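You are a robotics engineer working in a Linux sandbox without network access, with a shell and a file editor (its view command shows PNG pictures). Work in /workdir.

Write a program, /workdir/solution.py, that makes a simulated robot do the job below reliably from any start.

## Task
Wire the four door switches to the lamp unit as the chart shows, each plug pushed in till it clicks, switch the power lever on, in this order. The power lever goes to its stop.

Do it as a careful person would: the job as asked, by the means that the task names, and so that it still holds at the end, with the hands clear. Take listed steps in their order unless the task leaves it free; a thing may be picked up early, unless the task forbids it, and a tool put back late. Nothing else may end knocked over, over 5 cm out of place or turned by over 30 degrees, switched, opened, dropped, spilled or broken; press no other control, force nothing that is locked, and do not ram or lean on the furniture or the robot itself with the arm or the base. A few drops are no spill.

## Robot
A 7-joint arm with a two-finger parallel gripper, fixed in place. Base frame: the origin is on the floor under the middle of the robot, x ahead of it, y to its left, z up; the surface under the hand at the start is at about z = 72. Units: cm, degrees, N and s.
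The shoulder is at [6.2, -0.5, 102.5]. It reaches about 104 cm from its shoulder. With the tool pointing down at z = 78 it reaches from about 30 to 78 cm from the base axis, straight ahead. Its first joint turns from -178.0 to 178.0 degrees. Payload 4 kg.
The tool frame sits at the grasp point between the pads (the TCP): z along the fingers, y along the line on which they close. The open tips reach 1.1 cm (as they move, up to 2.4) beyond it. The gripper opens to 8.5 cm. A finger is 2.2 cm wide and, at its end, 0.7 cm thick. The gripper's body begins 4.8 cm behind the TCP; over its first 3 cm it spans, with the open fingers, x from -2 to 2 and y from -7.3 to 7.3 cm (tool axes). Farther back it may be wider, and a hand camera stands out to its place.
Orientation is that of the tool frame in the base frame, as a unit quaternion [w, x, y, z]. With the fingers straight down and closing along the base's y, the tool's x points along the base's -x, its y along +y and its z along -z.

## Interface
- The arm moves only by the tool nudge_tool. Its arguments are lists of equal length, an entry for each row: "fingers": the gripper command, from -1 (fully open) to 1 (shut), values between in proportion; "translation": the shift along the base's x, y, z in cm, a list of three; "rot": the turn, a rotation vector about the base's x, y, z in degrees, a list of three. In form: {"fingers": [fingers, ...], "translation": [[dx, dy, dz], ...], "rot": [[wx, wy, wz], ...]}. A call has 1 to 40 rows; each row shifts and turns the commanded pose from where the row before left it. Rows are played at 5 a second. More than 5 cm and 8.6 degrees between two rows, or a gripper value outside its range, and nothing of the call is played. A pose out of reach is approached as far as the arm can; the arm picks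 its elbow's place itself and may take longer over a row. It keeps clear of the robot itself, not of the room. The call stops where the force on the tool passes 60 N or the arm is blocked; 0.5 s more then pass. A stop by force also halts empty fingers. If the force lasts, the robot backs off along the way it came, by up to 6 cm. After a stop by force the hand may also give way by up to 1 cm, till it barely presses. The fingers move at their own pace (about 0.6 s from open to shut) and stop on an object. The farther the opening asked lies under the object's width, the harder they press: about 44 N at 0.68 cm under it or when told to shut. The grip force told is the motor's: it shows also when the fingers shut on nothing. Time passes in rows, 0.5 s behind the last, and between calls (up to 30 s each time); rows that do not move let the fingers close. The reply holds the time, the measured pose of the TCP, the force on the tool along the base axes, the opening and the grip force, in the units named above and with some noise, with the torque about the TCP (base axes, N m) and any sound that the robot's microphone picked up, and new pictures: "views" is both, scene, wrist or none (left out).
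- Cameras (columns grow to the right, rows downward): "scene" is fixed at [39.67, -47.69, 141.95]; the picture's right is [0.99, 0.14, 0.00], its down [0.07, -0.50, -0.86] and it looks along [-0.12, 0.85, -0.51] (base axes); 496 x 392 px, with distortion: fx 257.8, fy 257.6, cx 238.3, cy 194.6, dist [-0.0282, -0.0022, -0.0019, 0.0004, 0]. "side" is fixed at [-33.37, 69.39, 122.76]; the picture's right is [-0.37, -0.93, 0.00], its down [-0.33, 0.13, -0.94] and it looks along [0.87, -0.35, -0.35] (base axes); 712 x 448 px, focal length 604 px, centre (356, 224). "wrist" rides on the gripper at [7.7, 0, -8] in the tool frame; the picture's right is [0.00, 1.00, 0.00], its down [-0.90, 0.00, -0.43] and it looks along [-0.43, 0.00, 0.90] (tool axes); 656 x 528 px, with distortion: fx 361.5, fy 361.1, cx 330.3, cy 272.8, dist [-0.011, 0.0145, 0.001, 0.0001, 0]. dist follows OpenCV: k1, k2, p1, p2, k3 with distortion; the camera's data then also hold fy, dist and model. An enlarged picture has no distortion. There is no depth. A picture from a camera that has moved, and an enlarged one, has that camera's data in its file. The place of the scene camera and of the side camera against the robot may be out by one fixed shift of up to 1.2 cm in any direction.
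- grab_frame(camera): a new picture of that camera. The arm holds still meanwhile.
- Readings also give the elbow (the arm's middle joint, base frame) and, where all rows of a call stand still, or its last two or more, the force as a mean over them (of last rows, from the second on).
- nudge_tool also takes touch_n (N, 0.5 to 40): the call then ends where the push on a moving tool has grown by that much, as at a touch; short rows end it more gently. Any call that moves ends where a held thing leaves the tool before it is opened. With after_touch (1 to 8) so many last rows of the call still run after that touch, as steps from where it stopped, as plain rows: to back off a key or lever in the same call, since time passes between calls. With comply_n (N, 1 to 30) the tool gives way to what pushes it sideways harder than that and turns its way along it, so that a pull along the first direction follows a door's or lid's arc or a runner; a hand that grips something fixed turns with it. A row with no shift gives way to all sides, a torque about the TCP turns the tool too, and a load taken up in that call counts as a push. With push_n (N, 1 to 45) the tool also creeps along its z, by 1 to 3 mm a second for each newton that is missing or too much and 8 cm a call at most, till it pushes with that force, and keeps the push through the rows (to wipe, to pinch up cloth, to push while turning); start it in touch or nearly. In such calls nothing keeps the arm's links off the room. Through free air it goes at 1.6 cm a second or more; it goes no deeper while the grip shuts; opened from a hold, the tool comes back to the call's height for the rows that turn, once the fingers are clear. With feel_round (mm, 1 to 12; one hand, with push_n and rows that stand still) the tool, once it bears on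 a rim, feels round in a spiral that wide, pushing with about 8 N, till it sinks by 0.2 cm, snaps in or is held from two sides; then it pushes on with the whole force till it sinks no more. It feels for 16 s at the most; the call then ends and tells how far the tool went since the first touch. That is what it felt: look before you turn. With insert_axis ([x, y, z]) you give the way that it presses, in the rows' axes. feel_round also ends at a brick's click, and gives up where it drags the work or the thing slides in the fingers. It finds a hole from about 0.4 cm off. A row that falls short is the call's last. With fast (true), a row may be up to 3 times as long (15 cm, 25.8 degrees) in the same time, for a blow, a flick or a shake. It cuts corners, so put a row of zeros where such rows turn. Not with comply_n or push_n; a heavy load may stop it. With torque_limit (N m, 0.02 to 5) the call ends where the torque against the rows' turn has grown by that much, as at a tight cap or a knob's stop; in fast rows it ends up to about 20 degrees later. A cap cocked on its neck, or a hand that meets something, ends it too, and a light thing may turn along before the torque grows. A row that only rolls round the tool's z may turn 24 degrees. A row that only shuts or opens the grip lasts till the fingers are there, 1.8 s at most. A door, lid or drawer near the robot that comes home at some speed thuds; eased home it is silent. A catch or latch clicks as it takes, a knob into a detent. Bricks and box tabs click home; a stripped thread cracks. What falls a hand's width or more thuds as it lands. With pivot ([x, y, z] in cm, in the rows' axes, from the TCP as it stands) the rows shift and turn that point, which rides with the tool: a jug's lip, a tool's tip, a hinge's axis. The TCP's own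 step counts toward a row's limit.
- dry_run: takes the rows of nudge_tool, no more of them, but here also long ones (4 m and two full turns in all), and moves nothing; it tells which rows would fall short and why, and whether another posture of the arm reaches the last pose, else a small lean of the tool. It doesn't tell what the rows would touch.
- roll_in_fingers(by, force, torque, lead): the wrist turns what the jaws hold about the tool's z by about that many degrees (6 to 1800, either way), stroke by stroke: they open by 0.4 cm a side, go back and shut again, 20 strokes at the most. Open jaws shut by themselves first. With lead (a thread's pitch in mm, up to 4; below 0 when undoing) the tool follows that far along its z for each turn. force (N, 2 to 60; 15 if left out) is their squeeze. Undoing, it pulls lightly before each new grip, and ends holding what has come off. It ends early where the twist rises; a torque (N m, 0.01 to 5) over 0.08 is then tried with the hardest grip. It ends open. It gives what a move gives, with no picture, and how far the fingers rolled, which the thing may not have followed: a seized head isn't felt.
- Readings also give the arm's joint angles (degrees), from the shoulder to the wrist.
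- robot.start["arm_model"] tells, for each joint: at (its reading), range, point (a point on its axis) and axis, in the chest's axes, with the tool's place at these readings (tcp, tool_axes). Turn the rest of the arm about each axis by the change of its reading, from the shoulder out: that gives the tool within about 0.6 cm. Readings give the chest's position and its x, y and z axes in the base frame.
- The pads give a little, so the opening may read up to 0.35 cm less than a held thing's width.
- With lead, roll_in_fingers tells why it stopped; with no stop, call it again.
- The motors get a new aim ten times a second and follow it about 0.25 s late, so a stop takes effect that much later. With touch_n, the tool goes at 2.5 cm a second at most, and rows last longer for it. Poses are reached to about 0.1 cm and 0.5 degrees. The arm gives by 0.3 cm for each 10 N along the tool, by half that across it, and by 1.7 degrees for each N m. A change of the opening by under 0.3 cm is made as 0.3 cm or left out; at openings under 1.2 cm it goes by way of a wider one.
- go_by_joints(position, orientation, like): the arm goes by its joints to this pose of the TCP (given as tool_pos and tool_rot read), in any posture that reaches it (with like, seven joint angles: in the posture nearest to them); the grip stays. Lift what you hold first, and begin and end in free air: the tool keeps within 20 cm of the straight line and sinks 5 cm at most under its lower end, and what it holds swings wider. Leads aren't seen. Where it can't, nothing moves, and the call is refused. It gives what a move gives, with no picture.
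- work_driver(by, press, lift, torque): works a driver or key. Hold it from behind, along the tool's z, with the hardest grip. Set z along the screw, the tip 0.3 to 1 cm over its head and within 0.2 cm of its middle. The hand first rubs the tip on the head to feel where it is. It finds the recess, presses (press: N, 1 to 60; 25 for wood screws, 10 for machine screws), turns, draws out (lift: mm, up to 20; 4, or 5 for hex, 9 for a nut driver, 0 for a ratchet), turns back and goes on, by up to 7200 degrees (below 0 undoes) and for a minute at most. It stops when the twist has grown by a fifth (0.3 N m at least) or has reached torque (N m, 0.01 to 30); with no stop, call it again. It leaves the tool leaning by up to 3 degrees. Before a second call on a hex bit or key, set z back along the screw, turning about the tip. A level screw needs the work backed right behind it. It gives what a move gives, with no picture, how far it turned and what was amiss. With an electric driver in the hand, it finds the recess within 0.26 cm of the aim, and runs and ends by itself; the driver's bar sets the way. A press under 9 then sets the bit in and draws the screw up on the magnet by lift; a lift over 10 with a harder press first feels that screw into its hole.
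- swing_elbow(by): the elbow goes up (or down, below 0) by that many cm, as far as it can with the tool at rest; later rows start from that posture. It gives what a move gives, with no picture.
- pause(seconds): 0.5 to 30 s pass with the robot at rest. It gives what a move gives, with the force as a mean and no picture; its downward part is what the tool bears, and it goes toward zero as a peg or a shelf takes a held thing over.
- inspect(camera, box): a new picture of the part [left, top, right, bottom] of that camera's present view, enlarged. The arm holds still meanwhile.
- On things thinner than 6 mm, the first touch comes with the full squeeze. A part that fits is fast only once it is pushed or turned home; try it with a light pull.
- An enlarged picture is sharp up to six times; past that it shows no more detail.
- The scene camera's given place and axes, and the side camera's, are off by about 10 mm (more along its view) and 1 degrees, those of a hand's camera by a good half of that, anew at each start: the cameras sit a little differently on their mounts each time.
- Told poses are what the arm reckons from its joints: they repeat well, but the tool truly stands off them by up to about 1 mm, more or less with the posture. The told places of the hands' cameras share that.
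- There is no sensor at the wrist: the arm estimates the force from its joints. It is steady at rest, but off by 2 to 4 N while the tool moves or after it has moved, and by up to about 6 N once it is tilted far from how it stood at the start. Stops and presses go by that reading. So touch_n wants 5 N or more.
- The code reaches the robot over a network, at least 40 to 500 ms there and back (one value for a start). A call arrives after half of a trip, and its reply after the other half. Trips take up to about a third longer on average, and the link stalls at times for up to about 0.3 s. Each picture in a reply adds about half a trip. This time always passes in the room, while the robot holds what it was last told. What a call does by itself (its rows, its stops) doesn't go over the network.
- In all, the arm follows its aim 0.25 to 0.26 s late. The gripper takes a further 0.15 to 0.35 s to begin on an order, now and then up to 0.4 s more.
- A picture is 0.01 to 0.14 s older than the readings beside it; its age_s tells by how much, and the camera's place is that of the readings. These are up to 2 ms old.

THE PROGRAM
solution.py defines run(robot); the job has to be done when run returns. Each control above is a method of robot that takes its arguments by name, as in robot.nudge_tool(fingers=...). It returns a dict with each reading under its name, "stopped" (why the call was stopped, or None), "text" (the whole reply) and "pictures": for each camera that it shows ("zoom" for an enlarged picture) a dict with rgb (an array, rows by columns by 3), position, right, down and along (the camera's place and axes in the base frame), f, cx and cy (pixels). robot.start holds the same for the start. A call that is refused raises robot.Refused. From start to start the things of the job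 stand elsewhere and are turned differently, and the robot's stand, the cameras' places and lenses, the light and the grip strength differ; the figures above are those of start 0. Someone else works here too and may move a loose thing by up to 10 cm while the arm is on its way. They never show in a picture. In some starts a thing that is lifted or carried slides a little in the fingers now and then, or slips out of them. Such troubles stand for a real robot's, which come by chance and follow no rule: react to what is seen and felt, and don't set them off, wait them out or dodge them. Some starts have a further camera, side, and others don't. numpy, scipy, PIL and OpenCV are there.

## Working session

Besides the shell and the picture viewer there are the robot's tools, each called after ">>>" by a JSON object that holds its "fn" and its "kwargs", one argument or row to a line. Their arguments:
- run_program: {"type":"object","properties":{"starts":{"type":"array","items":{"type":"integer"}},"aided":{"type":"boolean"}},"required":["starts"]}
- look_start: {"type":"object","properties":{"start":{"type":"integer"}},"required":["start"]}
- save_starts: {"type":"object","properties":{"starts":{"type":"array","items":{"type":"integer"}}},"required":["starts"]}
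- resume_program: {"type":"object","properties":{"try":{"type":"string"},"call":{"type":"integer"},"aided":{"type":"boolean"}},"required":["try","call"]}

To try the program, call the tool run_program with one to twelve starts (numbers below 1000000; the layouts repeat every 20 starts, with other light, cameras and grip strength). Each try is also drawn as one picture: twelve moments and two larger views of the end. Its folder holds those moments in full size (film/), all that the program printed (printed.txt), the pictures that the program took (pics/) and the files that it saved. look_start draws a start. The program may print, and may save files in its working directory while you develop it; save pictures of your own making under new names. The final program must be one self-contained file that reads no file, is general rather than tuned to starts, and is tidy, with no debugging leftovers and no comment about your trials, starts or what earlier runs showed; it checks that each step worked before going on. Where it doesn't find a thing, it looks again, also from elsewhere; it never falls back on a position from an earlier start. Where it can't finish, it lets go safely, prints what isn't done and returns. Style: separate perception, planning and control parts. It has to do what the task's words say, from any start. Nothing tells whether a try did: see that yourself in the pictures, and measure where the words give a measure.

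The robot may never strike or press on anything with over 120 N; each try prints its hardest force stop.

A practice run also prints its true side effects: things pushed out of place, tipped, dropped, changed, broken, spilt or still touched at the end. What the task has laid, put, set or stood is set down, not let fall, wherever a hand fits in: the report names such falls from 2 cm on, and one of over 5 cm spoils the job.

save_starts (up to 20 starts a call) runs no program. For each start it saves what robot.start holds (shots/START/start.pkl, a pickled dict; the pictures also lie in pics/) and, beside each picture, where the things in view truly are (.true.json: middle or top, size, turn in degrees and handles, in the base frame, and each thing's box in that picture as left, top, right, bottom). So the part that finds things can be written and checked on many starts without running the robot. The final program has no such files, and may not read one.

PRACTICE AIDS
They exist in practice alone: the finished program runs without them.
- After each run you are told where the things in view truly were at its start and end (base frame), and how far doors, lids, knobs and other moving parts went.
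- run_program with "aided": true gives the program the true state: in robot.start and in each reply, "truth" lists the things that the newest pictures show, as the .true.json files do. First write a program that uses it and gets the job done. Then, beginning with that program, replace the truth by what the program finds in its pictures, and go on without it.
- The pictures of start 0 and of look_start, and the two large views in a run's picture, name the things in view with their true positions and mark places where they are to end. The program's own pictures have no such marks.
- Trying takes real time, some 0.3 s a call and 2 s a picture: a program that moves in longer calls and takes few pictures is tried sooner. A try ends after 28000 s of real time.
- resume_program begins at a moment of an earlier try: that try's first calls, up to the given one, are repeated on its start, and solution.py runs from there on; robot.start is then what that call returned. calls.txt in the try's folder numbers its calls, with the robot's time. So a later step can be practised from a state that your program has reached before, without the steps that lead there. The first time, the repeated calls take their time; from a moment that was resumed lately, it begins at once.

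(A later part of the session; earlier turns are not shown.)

```bash
cd /workdir && cat src/p4_plan.py
```

```text
# ======================================================================================
# Planning
# ======================================================================================

TRAVEL_Z = 15.0         # the TCP's height at which the empty hand clears all on the bench
CARRY_Z = 3.5           # a carried plug's height
HURDLE_Z = 8.0          # its height over the cords that hang from the sockets
LANE_Y = -6.5           # where plugs are carried along the fronts of the boxes
READY_Y = -8.5          # where a plug is looked at before it goes in
LEG = 15.0              # from a loose plug to the bend in its lead
ARC, FOLLOW = 0.35, 0.6
PAD_SETBACK = 0.45      # the pads' middle lies this far behind the middle of a plug's body
PINCH_OPENING = 1.7
ROLLS = (0, 8, -8, 14, -14, 20, -20)
PINCH_LEANS = sorted(product((0, 8, -8, 15, -15, 22, -22, 28), (0, 8, -8), (0, 22, -22)),      # pitch, roll, skew
                     key=lambda lean: np.abs(lean) @ (1.0, 2.2, 0.6))
WRIST_REACH = (25.6, 70.5)
YAW_LIMIT = 168.0


class Joints:
    """A model of the arm's joints, which the robot always moves as little as it can."""
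    ELBOW = 3
    ELBOW_BOUNDS = np.array([-4.5, -999.0, 100.0])      # it stays ahead of the robot's body and above the bench

    def __init__(self, start):
        model, chest, origin = start["arm_model"], np.array(start["chest axes"]), np.array(start["chest position"])
        self.zero, self.limits = np.array(model["at"]), np.array(model["range"])
        self.points, self.tcp = model["point"] @ chest + origin, model["tcp"] @ chest + origin
        self.axes, self.tool_axes = model["axis"] @ chest, (model["tool_axes"] @ chest).T

    def place(self, postures):
        """For each posture: the TCP, the tool's axes, and the joints' points and axes."""
        turn, shift = np.tile(np.eye(3), (len(postures), 1, 1)), np.zeros((len(postures), 3))
        points, axes = [], []
        for point, axis, angles in zip(self.points, self.axes, np.radians(postures - self.zero).T):
            points.append(turn @ point + shift)
            axes.append(turn @ axis)
            turn = turn @ Rot.from_rotvec(np.outer(angles, axis)).as_matrix()
            shift = points[-1] - turn @ point
        return turn @ self.tcp + shift, turn @ self.tool_axes, np.stack(points, 1), np.stack(axes, 1)

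    def approach(self, postures, pos, rot, steps):
        """The postures moved towards a pose of the base frame, and the room left to their limits in degrees."""
        for _ in range(steps):
            tcp, tool, points, axes = self.place(postures)
            miss = np.c_[(pos - tcp) / 30, (rot * Rot.from_matrix(tool).inv()).as_rotvec()]
            effect = np.concatenate([np.cross(axes, tcp[:, None] - points) / 30, axes], -1)
            change = (effect @ np.linalg.solve(effect.transpose(0, 2, 1) @ effect + 1e-4 * np.eye(6), miss[..., None]))
            postures = postures + np.degrees(change[..., 0] / np.maximum(1, 2 * norm(change[..., 0]))[:, None])
        room = np.minimum(postures - self.limits[:, 0], self.limits[:, 1] - postures)
        lost = (norm(miss) > 0.03) | (room[:, self.ELBOW] < 0.5)
        room[:, self.ELBOW] = 2 * (points[:, self.ELBOW] - self.ELBOW_BOUNDS).min(1)
        return postures, np.where(lost, -np.inf, room.min(1))

    def leeway(self, postures, frame, way):
        """For each posture, the least room to the limits while the tool follows the way."""
        least = np.inf
        for pose in way:
            postures, room = self.approach(postures, frame.outer(pose.pos), frame.rot * pose.rot, 3)
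            least = np.minimum(least, room)
        return least

    def postures(self, frame, pose):
        """A spread of postures that put the tool at the pose."""
        seeds = np.random.default_rng(0).uniform(*self.limits.T, (400, 7))
        target = frame.outer(pose.pos), frame.rot * pose.rot
        postures, room = self.approach(wrap(self.approach(seeds, *target, 30)[0]), *target, 1)
        return postures[room > 5]


def way_through(start, path, step, turn):
    """Poses from the start through the path, at most that many cm and degrees apart."""
    way = [start]
    for goal in path:
        angles = np.array([[pose.yaw, pose.pitch, pose.roll] for pose in (way[-1], goal)])
        count = int(max(norm(goal.pos - way[-1].pos) / step, norm(angles[1] - angles[0]) / turn)) + 1
        way += [Pose(pos, *angle) for pos, angle in
                zip(np.linspace(way[-1].pos, goal.pos, count + 1)[1:], np.linspace(*angles, count + 1)[1:])]
    return way


def overhead(start, goal):
    """The path up, over and down from one pose to another."""
    return [pose.at_height(max(pose.pos[2], TRAVEL_Z)) for pose in (start, goal)] + [goal]


def reach_margin(station, pose):
    """By how many cm the wrist is neither too near the shoulder nor too far from it."""
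    distance = norm(station.frame.outer(pose.outer(vec(0, 0, -TOOL_LENGTH))) - SHOULDER)
    return min(distance - WRIST_REACH[0], WRIST_REACH[1] - distance)


def looking_at(station, target, distance, yaw=0.0, pitch=0.0):
    """The pose from which the hand camera looks at the target, leaning more if the arm is too short."""
    for lean in np.arange(pitch, 46.0, 5.0):
        pose = Pose(np.zeros(3), yaw, lean)
        pose = replace(pose, pos=target - pose.outer(CAMERA_PLACE + distance * CAMERA_AXIS))
        if reach_margin(station, pose) > 1.0:
            break
    return pose


def calibration_poses(station):
    """Frontal views of each box first, then slanted ones, then one of both boxes."""
    fronts = [box.origin + SOCKET_Z * UP for box in sorted(station.boxes.values(), key=lambda b: b.origin[0])]
    poses = [looking_at(station, front, 23, 0, 10) for front in fronts]
    poses += [looking_at(station, fronts[side], 23, yaw, pitch)
              for side, yaw, pitch in ((1, -40, 30), (1, 40, 0), (0, 40, 30), (0, -40, 0))]
    return poses + [looking_at(station, np.mean(fronts, 0), 31, 0, 10)]


def overview_targets(station):
    left, right = station.row_span()
    return [vec(left + 3, -8), vec(right - 4, -8), vec(left - 5, 11), vec(right + 4, 11),
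            vec((left + right) / 2, -8), vec((left + right) / 2, 15)]


def wiring_order(wiring, scene, station):
    """Leads in front of the boxes come first, so that later ones lie on top; then the shorter run."""
    def rank(colour):
        behind = any(plug.pos[1] > 0 for plug in scene.plugs[colour][:2])
        return behind, norm(np.subtract(*[station.socket(*place) for place in wiring[colour].items()]))

    return sorted(wiring, key=rank)


def hand_points(opening):
    """Points on the surface of the fingers, the gripper's body, the wrist and the camera (tool frame)."""
    outline = finger_outline(opening)
    levels = np.arange(outline[0, 3], outline[-1, 3], -0.4)
    half, outer = (np.interp(-levels, -outline[:, 3], outline[:, column]) for column in (0, 2))
    points = [np.stack([x * half, y * outer, levels], -1) for x, y in product((-1, 0, 1), (-1, -0.5, 0, 0.5, 1))]
    circle = ahead(np.arange(0, 360, 30))
    points += [circle * (3.9 if z > -13 else 4.9) + z * UP for z in np.arange(-7.8, -36, -2.0)]
    points += [corners((x, -2, -10.5), (x + 2, 2, -5.8)) for x in (3.7, 5.7, 7.7)]
    return np.concatenate(points + [corners((-6.5, -2, -13), (-4, 2, -8))])


def box_distance(points, low, high):
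    """Signed distance from points to a box with these corners, in as many dimensions as the points have."""
    size = points.shape[-1]
    beyond = np.maximum(low[:size] - points, points - high[:size])
    return norm(np.maximum(beyond, 0)) + np.minimum(beyond.max(-1), 0)


def plug_distance(points, middle, yaw):
    """Distance on the table from points to the axis of a lying plug."""
    offset, axis = (points - middle)[..., :2], ahead(yaw)[..., :2]
    return norm(offset - np.clip((offset * axis).sum(-1), -BODY[1] / 2, BODY[1] / 2 + 0.6)[..., None] * axis)


class Room:
    """What the hand must keep clear of while it handles one lead: boxes, clutter and the other leads."""
    LOW_CLUTTER = 4.6       # height taken for clutter near the boxes; farther back it is taken as tall
    TALL_FROM_Y = 18.0

    def __init__(self, station, scene, filled, colour, places):
        self.station, self.scene, self.colour, self.places = station, scene, colour, places
        self.boxes = station.solids()
        sockets = [station.socket(*place) for place in filled]
        self.solids = self.boxes + [(at - vec(0.8, 4.5, SOCKET_Z), at + vec(0.8, 0, 0.7)) for at in sockets]
        self.wired = [at[0] for at in sockets]
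        self.wired_by_others = [at[0] for at, owner in zip(sockets, filled.values()) if owner != colour]
        self.anchor = next((at - (BOOT_END + BODY[1] / 2) * ahead(0)       # where its cord leaves a plug that is in
                            for at, owner in zip(sockets, filled.values()) if owner == colour), None)
        tall = scene.sheet.points[..., 1] > self.TALL_FROM_Y
        self.low, self.tall = (scene.sheet.distances(scene.clutter * part > 0.5) for part in (~tall, tall))

    @cached_property
    def foreign(self):
        """Distances to the other leads."""
        sheet = self.scene.sheet
        seen = mosaic(self.scene.views, sheet, lambda v: v.sample(other_leads(v, self.colour), sheet.points + 0.3 * UP))
        return sheet.distances(seen > 0.3)

    @staticmethod
    def from_cords(points, sockets_x):
        """Distance on the table from the strip in which the cords of these sockets hang."""
        if not sockets_x:
            return np.full(points.shape[:-1], 99.0)
        return box_distance(points[..., :2], vec(min(sockets_x), -14), vec(max(sockets_x), 0))

    def clearance(self, pose, opening):
        points = pose.outer(hand_points(opening))
        low, tall = (self.scene.sheet.read(distances, points, 99.0) for distances in (self.low, self.tall))
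        gaps = [box_distance(points, *solid) for solid in self.solids]
        gaps += [np.maximum(low, points[:, 2] - self.LOW_CLUTTER), np.maximum(tall, points[:, 2] - 28)]
        return np.min(gaps)

    def in_the_way(self, plug):
        """Whether a plug in front of the boxes lies too near the hanging cords or a wall."""
        return self.station.in_front(plug.pos) and (self.from_cords(plug.pos, self.wired_by_others) < 4.5
                                                    or plan_grasp(self, plug) is None)

    def snags(self, points):
        """Which of the points on the table lie by a cord that hangs from a socket."""
        return (self.from_cords(points, self.wired_by_others) < 4) & (self.scene.sheet.read(self.foreign, points, 99.0) < 1.8)

    def allows(self, pose, opening, margin=0.35):
        return (abs(pose.yaw) <= YAW_LIMIT and reach_margin(self.station, pose) > 0
                and reach_margin(self.station, pose.at_height(TRAVEL_Z)) > -1
                and self.clearance(pose, opening) > margin)

    def trouble(self, middles, yaws, neighbours):
        """Roughly by how many cm plugs lying like this would miss being easy to pick up."""
        def around(half, back, front):
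            return np.stack([middles + (x * ahead(yaws - 90) + y * ahead(yaws))[..., :2]
                             for x, y in product((-half, 0, half), (back, front))])

        def worst(gaps, wanted):
            return np.maximum(wanted - gaps.min(0), 0)

        hand, fingers, read = around(4.6, -2.5, 1.5), around(2.0, -1.3, 0.8), self.scene.sheet.read
        radius = norm(middles - 4 * ahead(yaws)[..., :2] - self.station.frame.inner(SHOULDER)[:2])
        return (np.maximum(radius - 65, 0) + np.maximum(27 - radius, 0)
                + np.maximum(np.abs(wrap(yaws)) - 115, 0) / 15
                + 3 * np.maximum(self.station.edge + 4 - middles[..., 1], 0)
                + worst(np.min([box_distance(hand, *solid) for solid in self.solids], 0), 1.8)
                + worst(read(np.minimum(self.low, self.tall - 3), fingers), 2.5)
                + worst(read(self.foreign, fingers, 99.0), 1.2)
                + 0.4 * worst(self.from_cords(fingers, self.wired_by_others), 5.0)
                + sum(1.5 * worst(plug_distance(fingers, *neighbour), 2.2) for neighbour in neighbours))


@dataclass(frozen=True)
class Grasp:
    pose: Pose
    opening: float


def fingers_on(point, yaw, pitch, tip_height, roll=0.0, opening=0.0):
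    """The pose whose axis runs through the point, with the fingertips' lowest edge at that height."""
    pose, half = Pose(np.zeros(3), yaw, pitch, roll), vec(1.0, opening / 2 + 0.7)
    lowest = pose.outer(corners(-half, half) + fingertip_reach(BODY[0]) * UP)[:, 2].min()
    axis = pose.outer(UP)
    return replace(pose, pos=point + axis * (tip_height - lowest - point[2]) / axis[2])


def grasp_of(plug, pitch, roll, opening, tip_height=0.15):
    """Leaning fingers take a plug by its top edge on one side and low down on the other, and leave it unturned."""
    point = plug.along(-PAD_SETBACK) + abs(roll) / 90 * UP
    return Grasp(fingers_on(point, plug.yaw, pitch, tip_height - abs(roll) / 200, roll, opening), opening)


def fingers_clear(pose, opening, plugs):
    """Whether the fingertips come down beside all of these plugs."""
    tips = pose.outer([(x, side * (opening / 2 + y), fingertip_reach(opening) - 0.5)
                       for x, y, side in product((-1.1, 0, 1.1), (0, 0.8), (-1, 1))])
    return all(plug_distance(tips, plug.pos, plug.yaw).min() > BODY[0] / 2 + 0.1 for plug in plugs)


def plan_grasp(room, plug, rolls=ROLLS):
    """A grasp from which the plug can go straight into a socket, leaning away from a wall if need be; or None."""
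    for roll, pitch, opening in product(rolls, (10, 15, 5, 20, 25, 0, 30), (3.0, 2.3)):
        grasp = grasp_of(plug, pitch, roll, opening)
        hold = Hold.of(grasp.pose, plug)
        if ((opening < 2.5 or abs(roll) < 10) and fingers_clear(grasp.pose, opening, room.scene.others(plug))
                and room.allows(grasp.pose, opening)
                and all(reach_margin(room.station, before_socket(room.station, place, hold, 1.0)) > 0
                        for place in room.places)):
            return grasp
    return None


def awkwardness(plug, grasp):
    """Ranks the ways to a lead: upright fingers on a plug that shows plainly come first."""
    return abs(grasp.pose.roll) / 20 + abs(grasp.pose.pitch - 10) / 60 - plug.match


def plan_pinch(room, point, yaw):
    """A pose for pinching the cord that runs through the point along that yaw, or None."""
    plugs = [plug for plugs in room.scene.plugs.values() for plug in plugs]
    headings = sorted((wrap(yaw), wrap(yaw + 180)), key=abs)
    for (pitch, roll, skew), heading in product(PINCH_LEANS, headings):
        lowest = point * FLAT + CORD_RADIUS * UP + np.clip(pitch / 25, -0.8, 0.8) * ahead(heading + skew)
        pose = fingers_on(lowest, heading + skew, pitch, 0.0, roll, 2 * CORD_RADIUS)
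        if room.allows(pose, PINCH_OPENING, 0.5) and fingers_clear(pose, PINCH_OPENING, plugs):
            return pose
    return None


def trailed(chain, pulls, solids):
    """Where a chain of points ends up when its first point is pulled straight by each of these shifts."""
    lengths = norm(np.diff(chain, axis=0))
    points = np.repeat(chain[:, None], len(pulls), 1)
    for share in np.linspace(0, 1, 17)[1:]:
        points[0] = chain[0] + share * pulls
        for index, length in enumerate(lengths, 1):
            link = points[index] - points[index - 1]
            moved = points[index - 1] + link * np.minimum(1, length / (norm(link) + 1e-9))[:, None]
            for low, high in solids:
                exits = np.c_[low[:2] - 0.5 - moved, high[:2] + 0.5 - moved]
                inside = np.flatnonzero((exits[:, :2] < 0).all(1) & (exits[:, 2:] > 0).all(1))
                way = np.abs(exits[inside]).argmin(1)
                moved[inside, way % 2] += exits[inside, way]
            points[index] = moved
    return points


def dragged_plug(plug, cord, pulls, solids):
    """Middles and yaws of a plug after its cord, given from the plug outwards, is pulled at the far end."""
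    chain = np.concatenate([cord[:0:-3], [plug.along(-BOOT_END), plug.along(1.2)]])[:, :2]
    hitch, tail = trailed(chain, pulls, solids)[-2:]
    yaws = yaw_of(tail - hitch)
    return hitch + BOOT_END * ahead(yaws)[:, :2], yaws


@dataclass(frozen=True)
class Drag:
    point: np.ndarray       # on the cord
    yaw: float              # of the cord there
    pull: np.ndarray

    def path(self, pinch):
        lifted = pinch.moved(1.8 * UP)
        return [lifted, lifted.moved(self.pull), pinch.moved(self.pull + 0.6 * UP)]


def plan_drag(room, aim, plug, cord, partner, tried):
    """The pull on the cord that best frees the plug for the aim's room. The cord ends in a lying plug or a socket."""
    ways = np.array([length * ahead(yaw) for length in (4, 6, 9, 12, 16, 21) for yaw in range(0, 360, 20)])
    footprints, shares = room.boxes[::2], np.linspace(0.1, 1, 14)[:, None, None]
    standing = [(other.pos[:2], other.yaw) for other in room.scene.others(plug) if other is not partner]
    options = []
    for index in range(4, min(len(cord) - 2, 56), 3):
        point, yaw = cord[index], yaw_of(cord[index + 2] - cord[index - 2])
        pose = plan_pinch(room, point, yaw)
        if pose is None:
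            continue
        crowding = max(2.2 - room.scene.sheet.read(room.foreign, point[None], 99.0)[0], 0)
        run = norm(np.diff(cord[:index + 1], axis=0)).sum()
        middles, yaws = dragged_plug(plug, cord[:index + 1], ways[:, :2], footprints)
        cost = 0.04 * norm(ways) + 0.06 * run + 1.5 * sum(norm(point - earlier) < 2.5 for earlier in tried)
        cost += 4 * crowding + 0.03 * norm(middles - vec(np.mean(room.station.row_span()), -10)[:2])
        cost += 8 * room.snags(point + shares * ways).any(0) + 99 * (norm(middles - plug.pos[:2]) < 1.5)
        cost += 3 * room.snags(plug.pos[:2] + shares * (middles - plug.pos[:2])).any(0)
        for start in [point, plug.pos] + ([] if partner is None else [partner.pos]):
            cost += 8 * (room.scene.sheet.read(room.low, start + shares * (point + ways - start), 99.0) < 1.5).any(0)
        cost += room.station.beyond_row(point[0] + ways[:, 0], 7.0)
        beside = []
        if partner is not None:
            beside = [dragged_plug(partner, cord[index:][::-1], ways[:, :2], footprints)]
            cost += 0.25 * aim.trouble(*beside[0], [])
        if room.anchor is not None:
            cost += 99 * (norm((point + ways - room.anchor) * FLAT) > CORD_LENGTH - run)
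        cost += aim.trouble(middles, yaws, standing + beside) + 99 * (point[1] + ways[:, 1] < room.station.edge + 2)
        options += [(value, pose, Drag(point, yaw, way)) for value, way in zip(cost, ways) if value < 60]
    for _, pose, drag in sorted(options, key=lambda option: option[0])[:400]:
        lifted, *rest = drag.path(pose)
        if all(room.allows(step, 0.5, 0.5) for step in way_through(lifted, rest, 2.5, 90)[::-1]):
            return drag
    return None


@dataclass(frozen=True)
class Hold:
    """How a plug sits in the hand: its middle in the tool frame, and the tool's lean at which it is level."""
    offset: np.ndarray
    pitch: float
    roll: float

    @classmethod
    def of(cls, pose, plug):
        return cls(pose.inner(plug.pos) * vec(1, 0, 1), pose.pitch - plug.pitch, pose.roll - plug.roll)

    def plug_at(self, pose):
        return Plug(pose.outer(self.offset), pose.yaw, pose.pitch - self.pitch, pose.roll - self.roll)

    def pose_for(self, middle, yaw, tilt=0.0, upright=False):
        pose = Pose(np.zeros(3), yaw, self.pitch + tilt, 0.0 if upright else self.roll)
        return replace(pose, pos=middle - pose.outer(self.offset))


def before_socket(station, place, hold, gap):
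    """The pose that puts the held plug's nose this far in front of a socket."""
    yaw = station.boxes[place[0]].yaw
    return hold.pose_for(station.socket(*place) - (NOSE_TIP + gap) * ahead(yaw), yaw)


def way_round(station, start, goal, lane, towing):
    """Points on the table that lead round the boxes to a goal in front; widely, if a second plug is in tow."""
    left, right = station.row_span()
    x, y = start[:2]
    stops = [(x, y)]
    if y > -4 and not station.in_front(start):
        end, outward = (left, -1) if x < (left + right) / 2 else (right, 1)
        if left - 2 < x < right + 2 and y > BOX_SIZE[1]:
            stops.append((end + 5 * outward, BOX_SIZE[1] + 4))
        stops.append((end + 8 * outward, station.edge + 4.5) if towing else (end + 5.5 * outward, -7.0))
    x, y = stops[-1]
    if abs(goal[0] - x) > 10:
        stops += [(x + share * (goal[0] - x), lane) for share in (0.3, 0.8)]
    stops = np.array([vec(*stop) for stop in stops] + [goal * FLAT])
    return stops[np.r_[True, norm(np.diff(stops, axis=0)) > 1.0]]


def carrying(room, hold, point, yaws, lift=0.0):
    """The pose that holds the plug over a point, at the first of the yaws in reach and over what is wired."""
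    height = max(lift, CARRY_Z + (HURDLE_Z - CARRY_Z) * ramp(room.from_cords(point, room.wired), 9.0, 4.0))
    poses = (hold.pose_for(point + z * UP, yaw, tilt, upright=True)
             for z, yaw, tilt in product(np.arange(height, 15.0, 1.5), yaws, (0, -6, 6, -12, 12, -20, -28)))
    return next((pose for pose in poses if reach_margin(room.station, pose) > 0 and room.clearance(pose, BODY[0]) > 1.4),
                hold.pose_for(point + HURDLE_Z * UP, yaws[-1], upright=True))


def off_the_wall(plug, hold):
    """Where a plug that leaning fingers have taken from beside a wall has to go for them to come upright."""
    return plug.pos + (plug.roll + hold.roll) / 6 * ahead(plug.yaw - 90)


def carry_route(room, hold, plug, goal, goal_yaw):
    """Poses that carry a plug without folding its cord: up and over where it has to come back along it."""
    lane = LANE_Y if room.station.in_front(plug.pos) else READY_Y - 3
    stops = way_round(room.station, off_the_wall(plug, hold), goal, lane, room.anchor is None)
    points = np.concatenate([stops[:1]] + [np.linspace(start, end, int(norm(end - start) / 2.5) + 2)[1:]
                                           for start, end in zip(stops, stops[1:])])
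    bend, route = plug.along(-LEG) * FLAT, [carrying(room, hold, stops[0], [plug.yaw])]
    for point in points[1:]:
        leg = point - bend
        bend = point - leg * min(1.0, LEG / norm(leg))
        lift = ARC * np.sqrt(max(LEG ** 2 - norm(leg) ** 2, 0.0))
        if room.anchor is not None:
            lift = min(lift, np.sqrt(max((CORD_LENGTH - 8) ** 2 - norm(point - room.anchor) ** 2, 0.0)))
        last = route[-1].yaw
        outward = goal_yaw + np.degrees(np.arcsin(np.sin(np.radians(yaw_of(leg) - goal_yaw)))) * min(1.0, norm(leg) / LEG) * FOLLOW
        route.append(carrying(room, hold, point, np.linspace(np.clip(outward, last - 22, last + 22), last, 3), lift))
    return route + [carrying(room, hold, stops[-1], [goal_yaw])]


def route_to_socket(room, hold, plug, place):
    """The route along the lane to the front of a socket."""
    goal = vec(room.station.socket(*place)[0], READY_Y)
    return carry_route(room, hold, plug, goal, room.station.boxes[place[0]].yaw)


def aloft(station, hold, point, yaw):
    """The pose that holds the plug at a point in the air, leaning as much as the arm needs to reach it."""
    bearing = np.radians(yaw_of(point - station.frame.inner(SHOULDER)) - yaw)
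    for lean in range(0, 75, 3):
        pose = Pose(np.zeros(3), yaw, hold.pitch + lean * np.cos(bearing), lean * np.sin(bearing))
        pose = replace(pose, pos=point - pose.outer(hold.offset))
        if reach_margin(station, pose) > 3:
            break
    return pose


@dataclass(frozen=True)
class Layout:
    """Where a lead's first plug goes, and the spot in the lane on which its second plug is to lie meanwhile."""
    place: tuple
    spot: np.ndarray

    def route(self, room, hold, plug, partner):
        """Hoist the lead over the partner until it hangs free, then lay it out taut, so that no twist stays in it."""
        station, goal = room.station, vec(room.station.socket(*self.place)[0], READY_Y)
        heading, yaw = yaw_of(goal - self.spot), np.clip(plug.yaw, -90, 90)
        way, height = ahead(heading), TAUT + (16 if max(plug.pos[1], partner[1]) > -1 else 9)
        lifted = carrying(room, hold, off_the_wall(plug, hold) * FLAT, [plug.yaw], HURDLE_Z)
        tops = partner * FLAT + TRAIL * ahead(yaw) + height * UP, self.spot + (TRAIL - 2) * way + height * UP
        stops = [*zip(np.linspace(hold.plug_at(lifted).pos + 3 * UP, tops[0], 6), np.linspace(plug.yaw, yaw, 6)),
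                 *zip(np.linspace(*tops, 6)[1:], np.linspace(yaw, heading, 6)[1:])]
        stops += [(self.spot + TAUT * (np.cos(rise) * way + np.sin(rise) * UP), heading)
                  for rise in np.radians(np.linspace(78, 14, 9))]
        return ([lifted] + [aloft(station, hold, *stop) for stop in stops]
                + [carrying(room, hold, goal, [station.boxes[self.place[0]].yaw])])


def layouts(room, places, tried):
    """The best layout for each socket and either way along the lane, the best first; unlike those tried."""
    neighbours = [(plug.pos[:2], plug.yaw) for colour, plugs in room.scene.plugs.items() for plug in plugs
                  if colour != room.colour]
    spans, ys = (grid.ravel() for grid in np.meshgrid(np.arange(20, 33.1, 1.0), np.arange(-13, -8.9, 1.0)))
    options = []
    for place, side in product(places, (-1, 1)):
        spots = np.stack([room.station.socket(*place)[0] + side * spans, ys, 0 * ys], -1)
        cost = room.trouble(spots[:, :2], np.full(len(ys), -90.0 * side), neighbours)
        cost += 0.1 * np.abs(spans - 31) + 0.15 * np.abs(ys + 11) + room.station.beyond_row(spots[:, 0], 5.0)
        cost += sum(2 * ramp(norm(spots - earlier.spot), 8.0, 2.0) for earlier in tried)
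        options.append((cost.min(), Layout(place, spots[cost.argmin()])))
    return [layout for _, layout in sorted(options, key=lambda option: option[0])]


def approach_to(station, place, hold, start):
    """The path from the end of the route to just before the socket."""
    ready = before_socket(station, place, hold, 1.0)
    over = ready.at_height(max(start.pos[2], ready.pos[2] + 2))
    return [start.at_height(over.pos[2]), over, ready]


def spots_to_lay(room, plug, distance, avoid=()):
    """Free places with yaws for laying a held plug down about that far away, the best first.

    They differ from the lies to avoid, as the way its cord runs decides on which face a plug comes to rest.
    """
    left, right = room.station.row_span()
    x, y, yaws = (grid.ravel() for grid in np.meshgrid(np.arange(left - 10, right + 9, 1.5), np.arange(-14.5, -5, 1.5),
                                                       np.arange(-100, 101, 25)))
    spots = np.stack([x, y, 0 * x], -1)
    cost = room.trouble(spots[:, :2], yaws, [(other.pos[:2], other.yaw) for other in room.scene.others(plug)])
    cost += 0.1 * np.abs(norm((spots - plug.pos) * FLAT) - distance) + 0.004 * np.abs(yaws - plug.yaw)
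    for lie in avoid:
        cost += 5 * ramp(norm((spots - lie.pos) * FLAT) + np.abs(yaws - lie.yaw) / 7, 18.0, 4.0)
    if room.anchor is not None:
        span = norm((spots - BOOT_END * ahead(yaws) - room.anchor) * FLAT)
        cost += 99 * (span > CORD_LENGTH - 4) + 0.2 * np.maximum(span - 24, 0) + 0.01 * np.abs(yaws)
    return [(spots[index], yaws[index]) for index in np.argsort(cost)[:300]]


def tipped(room, hold, spot, yaw, side):
    """The pose that sets a plug down tipped halfway over to that side, or None if the hand has no room for it."""
    pose = fingers_on(spot + UP, yaw, hold.pitch, 0.1, 45 * side, 2.3)
    return pose if room.allows(pose, 2.3, 0.6) and reach_margin(room.station, pose) > 2 else None
```

```bash
cd /workdir && cat src/p5_arm.py
```

```text
# ======================================================================================
# Control: the arm
# ======================================================================================

OPEN, SHUT = 8.5, 0.0


class Arm:
    """Moves the tool through poses of the bench frame and takes its pictures."""

    def __init__(self, robot):
        self.robot, self.station = robot, None
        self.reading = robot.start
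        self.opening = OPEN
        self.last_shot = self.shot()
        self.joints = Joints(robot.start)
        self.popped = False             # whether a plug was heard to come out of its socket

    @property
    def tool_rot(self):
        return Rot.from_quat(np.roll(self.reading["tool_rot"], -1))

    @property
    def pose(self):
        frame = self.station.frame
        yaw, roll, pitch = (frame.rot.inv() * self.tool_rot * FINGERS_DOWN.inv()).as_euler("ZYX", degrees=True)
        return Pose(frame.inner(self.reading["tool_pos"]), yaw, pitch, roll)

    @property
    def width(self):
        return self.reading["grip_width"]

    @property
    def force(self):
        return self.station.frame.rot.inv().apply(self.reading.get("mean force", self.reading["ft_force"]))

    @property
    def stopped(self):
        return bool(self.reading["stopped"])

    def heard(self, sound):
        return any(sound in line for line in self.reading["text"].splitlines() if line.startswith("heard"))

    def is_at(self, pose, within=0.5):
        return norm(self.pose.pos - pose.pos) < within and (pose.rot * self.pose.rot.inv()).magnitude() < 0.05

    def shot(self, picture=None):
        picture = self.reading["pictures"]["wrist"] if picture is None else picture
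        return Shot(picture, np.array(self.reading["tool_pos"], float), self.tool_rot, self.width)

    def rows(self, path, step, turn=7.2):
        """Rows of (shift, turn) in the base frame that lead from the present pose through the path."""
        way, to_base = way_through(self.pose, path, step, turn), self.station.frame.rot
        return [(to_base.apply(b.pos - a.pos), to_base.apply((b.rot * a.rot.inv()).as_rotvec(degrees=True)))
                for a, b in zip(way, way[1:])]

    def play(self, rows, **options):
        for first in range(0, len(rows), 40):
            shifts, turns = np.transpose(rows[first:first + 40], (1, 0, 2)).tolist()
            self.reading = self.robot.nudge_tool(fingers=[1 - 2 * self.opening / OPEN] * len(shifts),
                                                 translation=shifts, rot=turns, **options)
            self.popped |= self.heard("pop")
            if self.stopped or "out of reach" in self.reading["text"]:
                break

    def move(self, *path, step=4.0, **options):
        self.play(self.rows(path, step), **options)

    def shift(self, by, step, **options):
        """Shift the commanded pose, whatever load the tool is under."""
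        count = int(norm(by) / step) + 1
        self.play([(self.station.frame.rot.apply(by) / count, np.zeros(3))] * count, **options)

    def push(self, way, length, force):
        """Push along a way until the force has grown by that much, and ease off; tells whether it clicked."""
        start = self.pose.pos
        self.shift(length * way, 0.15, touch_n=force)
        clicked = self.heard("snap")
        unspent = length - (self.pose.pos - start) @ way
        if not self.stopped and unspent > 0.6:
            self.shift((0.4 - unspent) * way, 0.3)
        return clicked

    def rest(self, rows=1, **options):
        self.play([(np.zeros(3), np.zeros(3))] * rows, **options)

    def settle(self, pose):
        """Close in on a pose. The corrections are damped, as the joints overshoot on tiny steps."""
        self.move(pose, step=1.0)
        for _ in range(2):
            if not self.is_at(pose, 0.06):
                self.play([(0.6 * shift, 0.6 * turn) for shift, turn in self.rows([pose], 1.0)])

    def grip(self, opening):
        self.opening = opening
        self.rest(3)

    def look(self):
        self.rest(views="wrist")
        self.last_shot = self.shot()
        return View(self.last_shot, self.station)

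    def look_closely(self, point_in_tool, zoom):
        """An enlarged view around a point that rides with the tool."""
        shot = self.last_shot
        view = View(shot, self.station)
        pixel = view.project(self.station.frame.inner(shot.tool_pos + shot.tool_rot.apply(point_in_tool)))
        half = view.size / zoom / 2
        pixel = np.clip(pixel, half, view.size - half)
        reply = self.robot.inspect(camera="wrist", box=[int(edge) for edge in (*(pixel - half), *(pixel + half))])
        return View(self.shot(reply["pictures"]["zoom"]), self.station)

    def can_follow(self, path):
        """Whether the robot says that it can go over to the path and along it from its present posture."""
        path = path[::1 + len(path) // 26] + path[-1:]
        shifts, turns = np.transpose(self.rows(overhead(self.pose, path[0]) + path, 99.0, 90.0), (1, 0, 2)).tolist()
        try:
            return "would fall short" not in self.robot.dry_run(fingers=[0] * len(shifts), translation=shifts, rot=turns)
        except self.robot.Refused:
            return True

    def prepare(self, path):
        """Change the arm's posture if its joints could not follow the path; tells whether they can now."""
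        def leeway(postures, start):
            return self.joints.leeway(postures, frame, way_through(start, overhead(start, path[0]) + path, 5.0, 15.0))

        frame, angles = self.station.frame, np.array([self.reading["joint angles"]], float)
        present = leeway(angles, self.pose)[0] if self.can_follow(path) else -np.inf
        if present > 10:
            return True
        home = Pose(vec(frame.inner(SHOULDER)[0], self.station.edge + 8, 36))
        postures = self.joints.postures(frame, home)
        room = leeway(postures, home)
        merit = np.minimum(room, 30) - 0.03 * norm(postures - angles)
        better = [postures[index] for index in np.argsort(-merit) if room[index] > max(present + 4, 0)]
        if better:
            self.move(self.pose.at_height(max(self.pose.pos[2], TRAVEL_Z)), step=3.0)
            self.move(home)
        taken = []
        for posture in better[:40]:
            if len(taken) < 3 and all(norm(posture - other) > 60 for other in taken) and self.take_posture(home, posture):
                if self.can_follow(path):
                    return True
                taken.append(posture)
        return self.can_follow(path)

    def take_posture(self, pose, angles):
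        frame = self.station.frame
        try:
            self.reading = self.robot.go_by_joints(
                position=frame.outer(pose.pos).tolist(), like=angles.tolist(),
                orientation=np.roll((frame.rot * pose.rot).as_quat(), 1).tolist())
        except self.robot.Refused:
            return False
        return True

    def travel(self, goal, opening=OPEN, then=()):
        """Take the empty hand up, over and down to a pose, ready for the path to follow; tells whether it is."""
        if not self.prepare([goal, *then]) and then:
            return False
        raised, *rest = overhead(self.pose, goal)
        if not self.is_at(raised):
            self.move(raised, step=3.0)
        self.opening = opening
        self.move(*rest)
        return self.is_at(goal)
```

```bash
cd /workdir && cat src/p6_job.py
```

```text
# ======================================================================================
# Control: the job
# ======================================================================================

class Job:
    AIMS = ((0, 0), (0, 0.25), (0.25, -0.1), (-0.25, -0.1))     # sideways and up, to find a hole

    def __init__(self, robot):
        self.arm = Arm(robot)
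        self.scene = None
        self.wiring = None
        self.filled = {}                # (box, index) -> colour
        self.last_seen = {}             # colour -> where its loose plugs last lay
        self.on_side = {colour: [] for colour in COLOURS}       # where its plugs were found on their sides
        self.layouts = {colour: [] for colour in COLOURS}       # how its lead has been laid out so far
        self.switched_on = False

    @property
    def station(self):
        return self.arm.station

    def room(self, colour, planned=()):
        """The room for handling a lead, as it is or as it will be once the planned leads are in."""
        filled = {place: other for other in planned for place in self.wiring[other].items()}
        return Room(self.station, self.scene, {**filled, **self.filled}, colour, self.open_places(colour))

    def view_from(self, pose):
        self.arm.travel(pose)
        return self.arm.look()

    def open_places(self, colour):
        return [place for place in self.wiring[colour].items() if place not in self.filled]

    # ---- finding out where things are

    def find_station(self):
        start = self.arm.robot.start
        frame = find_bench([self.arm.last_shot] + [self.arm.shot(picture) for picture in start["pictures"].values()])
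        if frame is None:
            raise GiveUp("the bench was not found")
        self.arm.station = Station(frame)
        boxes = {}
        for x, y, z in ((0, 8, 36), (0, 14, 28), (-18, 10, 32), (18, 10, 32), (-32, 6, 36), (32, 6, 36)):
            boxes.update(find_boxes(self.view_from(Pose(vec(x, y, z)))))
            if len(boxes) == 2:
                self.arm.station = centred_on_lamp(Station(frame, boxes))
                return
        raise GiveUp("the lamp unit and the door switches were not found")

    def measure_sockets(self):
        """Calibrate on the sockets; returns the writing over each of them."""
        survey = self.arm.last_shot
        for tolerance in (0.08, 0.13, 0.2):
            shots = [self.view_from(pose).shot for pose in calibration_poses(self.station)]
            self.arm.station, misfit = calibrate(self.station, shots + [survey])
            if misfit < tolerance:
                names = sorted(self.station.boxes, key=lambda name: self.station.boxes[name].origin[0])
                fronts = {name: View(shot, self.station) for name, shot in zip(names, shots)}
                self.station.tint = colour_cast(fronts["lamp"])
                return {name: socket_labels(view, name) for name, view in fronts.items()}
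        raise GiveUp("the sockets could not be measured")

    def read_wiring(self, labels):
        middle = np.mean(self.station.row_span())
        for shift, distance in ((0, 52), (-12, 54), (12, 54), (0, 44), (-24, 54), (24, 54)):
            view = self.view_from(looking_at(self.station, vec(middle + shift, 34, 16), distance, 0, 40))
            self.wiring = read_chart(view, labels)
            if self.wiring:
                return
        raise GiveUp("the chart could not be read")

    def overview(self, target):
        self.scene.add(self.view_from(looking_at(self.station, target, 34, 0, -10)))

    def survey_table(self):
        self.scene = Scene.empty(self.station)
        for target in overview_targets(self.station)[:4]:
            self.overview(target)
        self.note_plugs()

    def note_plugs(self):
        self.last_seen.update({colour: np.mean([plug.pos for plug in plugs[:2]], 0)
                               for colour, plugs in self.scene.plugs.items() if plugs})

    def loose_plugs(self, colour):
        """The plugs of that colour on the table, leaving out what is really a plug in its socket."""
        def in_socket(plug):
            sockets = [self.station.socket(*place) for place, owner in self.filled.items() if owner == colour]
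            return any(norm(np.cross(socket - 1.3 * vec(0, 1) - view.pos, plug.pos - view.pos))
                       < 1.5 * norm(plug.pos - view.pos) for socket in sockets for view in self.scene.views)

        plugs = [plug for plug in self.scene.plugs[colour] if not in_socket(plug)]
        return plugs[:len(self.open_places(colour))]

    def search(self, colour):
        """Look afresh for the lead's loose plugs, from one place after another until all are seen."""
        self.scene = self.scene.renewed()
        near = self.last_seen.get(colour, np.zeros(3))
        for target in sorted(overview_targets(self.station), key=lambda target: norm(target - near)):
            self.overview(target)
            plugs = self.loose_plugs(colour)
            if len(plugs) == len(self.open_places(colour)) and plugs[-1].match > 0.5:
                break
        self.note_plugs()
        return plugs

    # ---- handling a lead

    def lower_onto(self, pose):
        """Bring the fingertips down to a pose, gently for the last part; tells how far above it they stopped."""
        self.arm.move(pose.moved(6 * UP), step=3.0)
        self.arm.move(pose.moved(1.6 * UP), step=1.0, touch_n=12)
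        if not self.arm.stopped:
            self.arm.move(pose, step=0.25, touch_n=7)
        return self.arm.pose.pos[2] - pose.pos[2]

    def let_go(self, opening):
        self.arm.grip(opening)
        self.arm.move(self.arm.pose.at_height(TRAVEL_Z), step=2.0)

    def pick(self, room, plug, grasp, path):
        """Grip a lying plug after a close look, ready for the path to follow. Returns the hold, or None."""
        arm, pitch, roll = self.arm, grasp.pose.pitch, grasp.pose.roll
        if not arm.travel(grasp.pose.at_height(TRAVEL_Z), grasp.opening, [grasp.pose, *path]):
            return None
        view = arm.look()
        seen = refine_plug(view, room.colour, plug)
        if seen.match < 0.6 or norm(seen.pos - plug.pos) > 1.2:
            return None
        grasp = grasp_of(seen, pitch, roll, grasp.opening)
        if between_fingers(view, room.colour, grasp.pose, grasp.opening):
            grasp = grasp_of(seen, pitch, roll, grasp.opening, tip_height=0.5 - abs(roll) / 80)
        if room.clearance(grasp.pose, grasp.opening) < 0.1:
            return None
        if self.lower_onto(grasp.pose) < 0.5:
            if arm.stopped:
                arm.shift(0.15 * UP, 0.2)
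            arm.grip(SHUT)
            if BODY[2] - 0.15 < arm.width < BODY[0] + 0.25:
                return Hold.of(arm.pose, seen)
        self.let_go(grasp.opening)
        return None

    @property
    def holding(self):
        return self.arm.width > BODY[2] - 0.3

    def carry(self, route):
        """Tells whether the held plug came all the way. Where its cord snags, the hand gives way."""
        arm = self.arm
        arm.move(*route, step=2.0, touch_n=14)
        if arm.stopped:
            nearest = np.argmin([norm(pose.pos - arm.pose.pos) for pose in route])
            arm.move(route[max(nearest - 1, 0)], step=1.0, touch_n=14)
        return arm.is_at(route[-1])

    def checked_hold(self, room, hold, place):
        """The hold as a close look shows it, or None if the plug cannot go into the socket from it."""
        pose = self.arm.pose
        seen = self.holding and held_plug(self.arm.look_closely(hold.offset, 2.6), room.colour, hold.plug_at(pose))
        if not seen:
            return None
        hold = Hold.of(pose, seen)
        home = before_socket(self.station, place, hold, -NOSE[1])
        return hold if reach_margin(self.station, home) > -1 and room.clearance(home, BODY[0]) > 0.05 else None

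    def put_down(self, colour, hold):
        arm = self.arm
        plug = hold.plug_at(arm.pose)
        if self.holding:
            low = hold.pose_for(plug.pos * FLAT + BODY[2] / 2 * UP, plug.yaw, min(plug.pitch, 0) / 2, upright=True)
            arm.move(low.moved(1.5 * UP), step=1.0, touch_n=12)
            arm.move(low, step=0.3, touch_n=7)
        self.let_go(3.0)
        self.last_seen[colour] = plug.pos

    def lay_aside(self, room, hold, aim, distance):
        """Lay the held plug down about that far away, where it will be easy to pick up in the aim's room."""
        if self.holding:
            plug = hold.plug_at(self.arm.pose)
            spot = spots_to_lay(aim, plug, distance)[0]
            self.carry(carry_route(room, hold, plug, *spot))
        self.put_down(room.colour, hold)

    def turn_over(self, room, hold):
        """Lay a plug that has been gripped on its side down elsewhere, and tip it towards a flat face."""
        arm, lies = self.arm, self.on_side[room.colour]
        plug = hold.plug_at(arm.pose)
        lies.append(plug)
        spot, yaw = spots_to_lay(room, plug, 6.0, lies)[0]
        if self.carry(carry_route(room, hold, plug, spot, yaw)):
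            for side in (1, -1) if len(lies) % 2 else (-1, 1):
                release = tipped(room, hold, spot, yaw, side)
                if release and arm.can_follow([release]):
                    arm.move(release.moved(2.5 * UP), step=1.0, touch_n=12)
                    arm.move(release, step=0.25, touch_n=7)
                    arm.grip(2.3)
                    arm.move(arm.pose.moved(arm.pose.rot.apply(-3 * UP)), step=0.5)
                    self.let_go(2.3)
                    self.last_seen[room.colour] = spot
                    return
        self.put_down(room.colour, hold)

    def insert(self, place, hold):
        """Feel for the socket with the held plug and push it home; tells whether it clicked."""
        arm, yaw = self.arm, self.station.boxes[place[0]].yaw
        for sideways, up in self.AIMS:
            ready = before_socket(self.station, place, hold, 0.5).moved(sideways * ahead(yaw - 90) + up * UP)
            arm.settle(ready)
            arm.shift(2.2 * ahead(yaw), 0.12, touch_n=11)
            entered = (arm.pose.pos - ready.pos) @ ahead(yaw) > 0.83
            if arm.heard("snap") or (entered and self.holding and arm.push(ahead(yaw), 4.0, 32)):
                return True
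            arm.shift(-((arm.pose.pos - ready.pos) @ ahead(yaw) + 0.2) * ahead(yaw), 0.2)
            if not self.holding:
                break
        return False

    def press_from_behind(self, place):
        """Push on the back of a plug that is part way in, the fingers astride its boot; tells whether it clicked."""
        arm, socket, yaw = self.arm, self.station.socket(*place), self.station.boxes[place[0]].yaw
        behind = fingers_on(socket - (NOSE_TIP + BODY[1] / 2 + 1.1) * ahead(yaw), yaw, 5, SOCKET_Z - 0.9)
        if not arm.travel(behind.at_height(TRAVEL_Z), 2.6, [behind]):
            return False
        self.lower_onto(behind)
        arm.grip(1.0)
        arm.shift(1.5 * ahead(yaw), 0.15, touch_n=8)
        clicked = arm.heard("snap") or arm.push(ahead(yaw), 4.5, 38)
        arm.shift(-0.4 * ahead(yaw), 0.2)
        self.let_go(2.6)
        return clicked

    def deliver(self, room, hold, route, place):
        """Carry the held plug along the route and push it home; tells whether it clicked in."""
        arm = self.arm
        for _ in range(2):
            checked = self.carry(route) and self.checked_hold(room, hold, place)
            if not checked:
                break
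            hold, approach = checked, approach_to(self.station, place, checked, arm.pose)
            arm.move(*approach, step=1.0, touch_n=14)
            clicked = self.insert(place, hold)
            if clicked or not self.holding:
                self.let_go(2.8)
                self.filled[place] = room.colour
                if not clicked:
                    self.check_sockets()
                return clicked
            route = [*approach[::-1], route[-1]]
        self.lay_aside(room, hold, room, 4.0)
        return False

    def plug_in(self, room, plug, grasp, place, route_for):
        """Pick a plug up, take it along the route for its hold and push it home; tells whether it clicked in."""
        arm, hold = self.arm, Hold.of(grasp.pose, plug)
        route = route_for(hold, plug)
        hold = self.pick(room, plug, grasp, route + approach_to(self.station, place, hold, route[-1]))
        if hold is None:
            return False
        if arm.width < BODY[0] - 0.09:
            self.turn_over(room, hold)
            return False
        return self.deliver(room, hold, route_for(hold, hold.plug_at(arm.pose)), place)

    def choose_layout(self, room, pose, plug, partner):
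        """The best layout that the arm can follow from that grip on the plug, or None."""
        hold, tried = Hold.of(pose, plug), self.layouts[room.colour]
        for layout in layouts(room, self.wiring[room.colour].items(), tried):
            route = layout.route(room, hold, plug, partner)
            if self.arm.prepare([pose, *route, *approach_to(self.station, layout.place, hold, route[-1])]):
                tried.append(layout)
                return layout
        return None

    def plug_in_first(self, room, plug, grasp, partner):
        layout = self.choose_layout(room, grasp.pose, plug, partner)
        if layout is None or not self.plug_in(room, plug, grasp, layout.place,
                                              lambda hold, held: layout.route(room, hold, held, partner)):
            return False
        self.last_seen[room.colour] = layout.spot
        return True

    def plug_in_second(self, room, plug, grasp):
        place, = room.places
        return self.plug_in(room, plug, grasp, place, lambda hold, held: route_to_socket(room, hold, held, place))

    def start_over(self, colour, partner):
        """Pull out the lead's one seated plug and lay the lead out anew, as its other plug is not to be had."""
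        arm, place = self.arm, next(place for place, owner in self.filled.items() if owner == colour)
        del self.filled[place]
        room, yaw = self.room(colour), self.station.boxes[place[0]].yaw
        seated = Plug(self.station.socket(*place) - BODY[1] / 2 * ahead(yaw), yaw)
        pose = fingers_on(seated.along(-PAD_SETBACK), yaw, 10, SOCKET_Z - 0.55)
        drawn = replace(seated, pos=seated.along(-5.0))
        layout = self.choose_layout(room, pose.moved(drawn.pos - seated.pos), drawn, partner)
        if layout and arm.travel(pose.at_height(TRAVEL_Z), 2.8) and self.lower_onto(pose) < 0.5:
            hold = Hold.of(arm.pose, seated)
            arm.grip(SHUT)
            arm.shift(drawn.pos - seated.pos, 0.3, touch_n=30)
            arm.popped = False
            if self.holding and not arm.stopped:
                self.deliver(room, hold, layout.route(room, hold, drawn, partner), layout.place)
                self.last_seen[colour] = layout.spot
                return
        self.let_go(2.8)
        self.filled[place] = colour
        self.check_sockets()

    def move_aside(self, room, aim, plug, grasp):
        """Pick a plug up and lay it down where it suits the aim's room, drawing the rest of its lead along."""
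        spot = spots_to_lay(aim, plug, 15.0)[0]
        hold = self.pick(room, plug, grasp, carry_route(room, Hold.of(grasp.pose, plug), plug, *spot))
        if hold is not None:
            self.lay_aside(room, hold, aim, 15.0)

    def drag(self, room, drag):
        """Pinch the cord, pull it along just over the table and let it go."""
        arm, pose = self.arm, plan_pinch(room, drag.point, drag.yaw)
        if not arm.travel(pose.at_height(TRAVEL_Z), PINCH_OPENING, [pose, *drag.path(pose)]):
            return
        view = arm.look()
        found = locate_cord(view, room.colour, drag.point, drag.yaw)
        pose = found and plan_pinch(room, *found)
        if not pose or between_fingers(view, room.colour, pose, PINCH_OPENING):
            return
        arm.move(pose.at_height(TRAVEL_Z))
        if self.lower_onto(pose.moved(-0.2 * UP)) < 0.7:
            arm.shift(0.12 * UP, 0.2)
            arm.grip(SHUT)
            if 0.08 < arm.width < 0.6:
                arm.move(*drag.path(arm.pose), step=1.2)
        self.let_go(PINCH_OPENING)

    def free(self, colour, plug, plugs, tried, planned=()):
        """Pull on the cord so that the plug comes to lie where it can be picked up; tells whether there was a way."""
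        partner = next((other for other in plugs if other is not plug), None)
        self.overview(plug.along(-8) * FLAT)
        room, aim = self.room(colour), self.room(colour, planned)
        cord = trace_cord(self.scene.cord(colour), self.scene.sheet, plug.along(-BOOT_END), plug.yaw + 180)
        drag = plan_drag(room, aim, plug, cord, partner, tried)
        if drag is not None:
            tried.append(drag.point)
            self.drag(room, drag)
            self.last_seen[colour] = plug.pos + drag.pull / 2
        return drag is not None

    def make_way(self, colour, planned):
        """Bring a lead's plugs out from where the planned leads will hang over them."""
        tried, plugs = [], self.loose_plugs(colour)
        for attempt in range(4):
            room, aim = self.room(colour), self.room(colour, planned)
            awkward = [plug for plug in plugs if aim.in_the_way(plug)]
            if not awkward:
                return
            grasps = ((plug, plan_grasp(room, plug)) for plug in awkward + (plugs if attempt == 0 else []))
            movable = next(((plug, grasp) for plug, grasp in grasps if grasp), None)
            if movable:
                self.move_aside(room, aim, *movable)
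            else:
                self.free(colour, awkward[0], plugs, tried, planned)
            plugs = self.search(colour)

    def wire(self, colour):
        tried, failures = [], []
        for _ in range(8):
            if self.arm.popped:
                self.check_sockets()
            if not self.open_places(colour):
                return
            plugs = self.search(colour)
            room = self.room(colour)
            options = [(plug, grasp) for plug in plugs for grasp in [plan_grasp(room, plug)]
                       if grasp and sum(norm(plug.pos - failure) < 1.0 for failure in failures) < 2]
            if options:
                plug, grasp = min(options, key=lambda option: awkwardness(*option))
                partner = next((other.pos for other in plugs if other is not plug), plug.pos)
                if not (self.plug_in_second(room, plug, grasp) if len(room.places) == 1
                        else self.plug_in_first(room, plug, grasp, partner)):
                    failures.append(plug.pos)
            elif len(room.places) == 1:
                over_the_edge = vec(self.last_seen[colour][0], self.station.edge - 2)
                self.start_over(colour, plugs[0].pos if plugs else over_the_edge)
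            elif not any(self.free(colour, plug, plugs, tried) for plug in plugs):
                return

    def check_sockets(self):
        """Look at every plug that should be in, press home those that stand out and strike off those that are gone."""
        self.arm.popped = False
        for name, box in self.station.boxes.items():
            doubtful = [place for place in self.filled if place[0] == name]
            for turn, pitch in ((0, -10), (30, 0), (-30, 0)):
                if not doubtful:
                    break
                view = self.view_from(looking_at(self.station, box.outer(vec(0, -2, SOCKET_Z)), 24, box.yaw + turn, pitch))
                for place in list(doubtful):
                    depth, showing = seated_depth(view, self.filled[place], self.station.socket(*place), box.yaw)
                    if showing > 0.45 and (depth < 0.3 or (depth < 1.1 and self.press_from_behind(place))):
                        doubtful.remove(place)
            for place in doubtful:
                self.last_seen[self.filled.pop(place)] = self.station.socket(*place)

    # ---- the lever

    def switch_on(self):
        arm = self.arm
        start = Pose(LEVER_PIVOT + vec(-3.4, 0, 4.0))
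        for _ in range(3):
            arm.travel(start.at_height(TRAVEL_Z), SHUT, [start, start.moved(vec(3.3, 0))])
            arm.move(start, step=0.5, touch_n=7)
            arm.shift(vec(3.3, 0), 0.1, touch_n=9)
            arm.shift(vec(-1.0, 0), 0.3)
            lean = lever_lean(self.view_from(looking_at(self.station, LEVER_PIVOT + 2.3 * UP, 22, 0, -15)))
            if lean is not None and lean > 0.5:
                self.switched_on = True
                return

    def withdraw(self):
        """Set down whatever is held and take the hand up."""
        if self.station is None:
            return
        if self.arm.opening == SHUT and self.arm.width > 0.1:
            self.arm.move(self.arm.pose.at_height(3.0), step=0.5, touch_n=7)
        self.let_go(3.0)

    def unwired(self):
        return [colour for colour in COLOURS if self.wiring is None or self.open_places(colour)]

    def run(self):
        self.find_station()
        self.read_wiring(self.measure_sockets())
        self.survey_table()
        order = wiring_order(self.wiring, self.scene, self.station)
        for rank, colour in enumerate(order[1:], 1):
            self.make_way(colour, order[:rank])
        for _ in range(3):
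            for colour in order:
                self.wire(colour)
            self.check_sockets()
            if not self.unwired():
                self.switch_on()
                return


def run(robot):
    job = Job(robot)
    try:
        job.run()
    except (GiveUp, robot.Refused) as reason:
        print("Stopped:", reason)
        job.withdraw()
    for colour in job.unwired():
        print(f"Not done: the {colour} lead is not plugged in at both ends.")
    if not job.switched_on:
        print("Not done: the power is not switched on.")
```

```bash
cd /workdir && python3 dev/summ.py 033_start67 | cut -c1-600 | sed -n '7,11p;20,24p'; tail -30 runs/033_start67/printed.txt | cut -c1-250; cat dev/build.sh
```

```text
109 t354 [([-31.8 13.3] y-28 m0.7), ([-35.8 15.7] y-28 m0.7)] plan_grasp:NO@109 plan_grasp:NO@109 yellow Drag([-35.0 3.8 0.] y171 by [7.1 -19.7 0.]) J@114
127 t405 [([-26.1 -3.7] y-20 m0.9), ([-34.3 7.3] y0 m0.9)] plan_grasp:NO@127 roll-20 L([12.9 -11.]) yellow INdoor3 heldp0.0r19 LEFT@145 insert:NO@146 probes2 check_sockets@156 plug_in:NO@156
158 t520 [([7.6 -11.2] y-64 m0.9), ([-15.9 -2.5] y12 m0.8)] roll8 L([-31. -11.]) yellow INlamp2 OK
176 t608 [([-25.8 -11.8] y68 m0.7)] yellow INdoor3 turn_over@182 plug_in:NO@189
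   x 2
353 t1077 [([11.0 -6.3] y-20 m0.9), ([1.9 -4.6] y56 m0.6)] roll-14 L([12.9 -11.]) yellow INdoor3 pick:NO@355 plug_in:NO@355
359 t1088 [([11.0 -6.3] y-16 m0.9), ([1.9 -4.6] y56 m0.6)] roll-14 L([-36.0 -11.]) yellow INdoor3 heldp2.2r-17 push:NO@375 push:NO@379 push:NO@385 push:NO@389 insert:NO@390 probes4 heldp0.0r-17 push:NO@396 push:NO@400 push:NO@404 push:NO@409 insert:NO@410 probes4 lay_aside@410 put_down@411 plug_in:NO@415
417 t1318 [([-34.8 -4.6] y28 m0.8), ([-24.1 -6.3] y-60 m0.5)] roll20 L([4.9 -11.]) yellow INdoor3 carry:NO@425 lay_aside@425 put_down@426 plug_in:NO@430
432 t1348 [([-36.1 -9.3] y36 m0.9), ([-25.9 -8.7] y-20 m0.6)] L([12.9 -11.]) yellow INdoor3 OK
452 t1443 [([-16.5 -4.3] y28 m0.9)] plan_grasp:NO@452 start_over@452 L([-28. -11.]) POP@458 check_sockets@471
real 1337 cpu 89
#!/bin/bash
cd /workdir; cat src/p*.py > solution.py; [ "$1" = final ] || cat dev/debug.py >> solution.py; [ -f "dev/$1.py" ] && cat dev/$1.py >> solution.py; python3 -c "import ast;ast.parse(open('solution.py').read())"; wc -l solution.py
```

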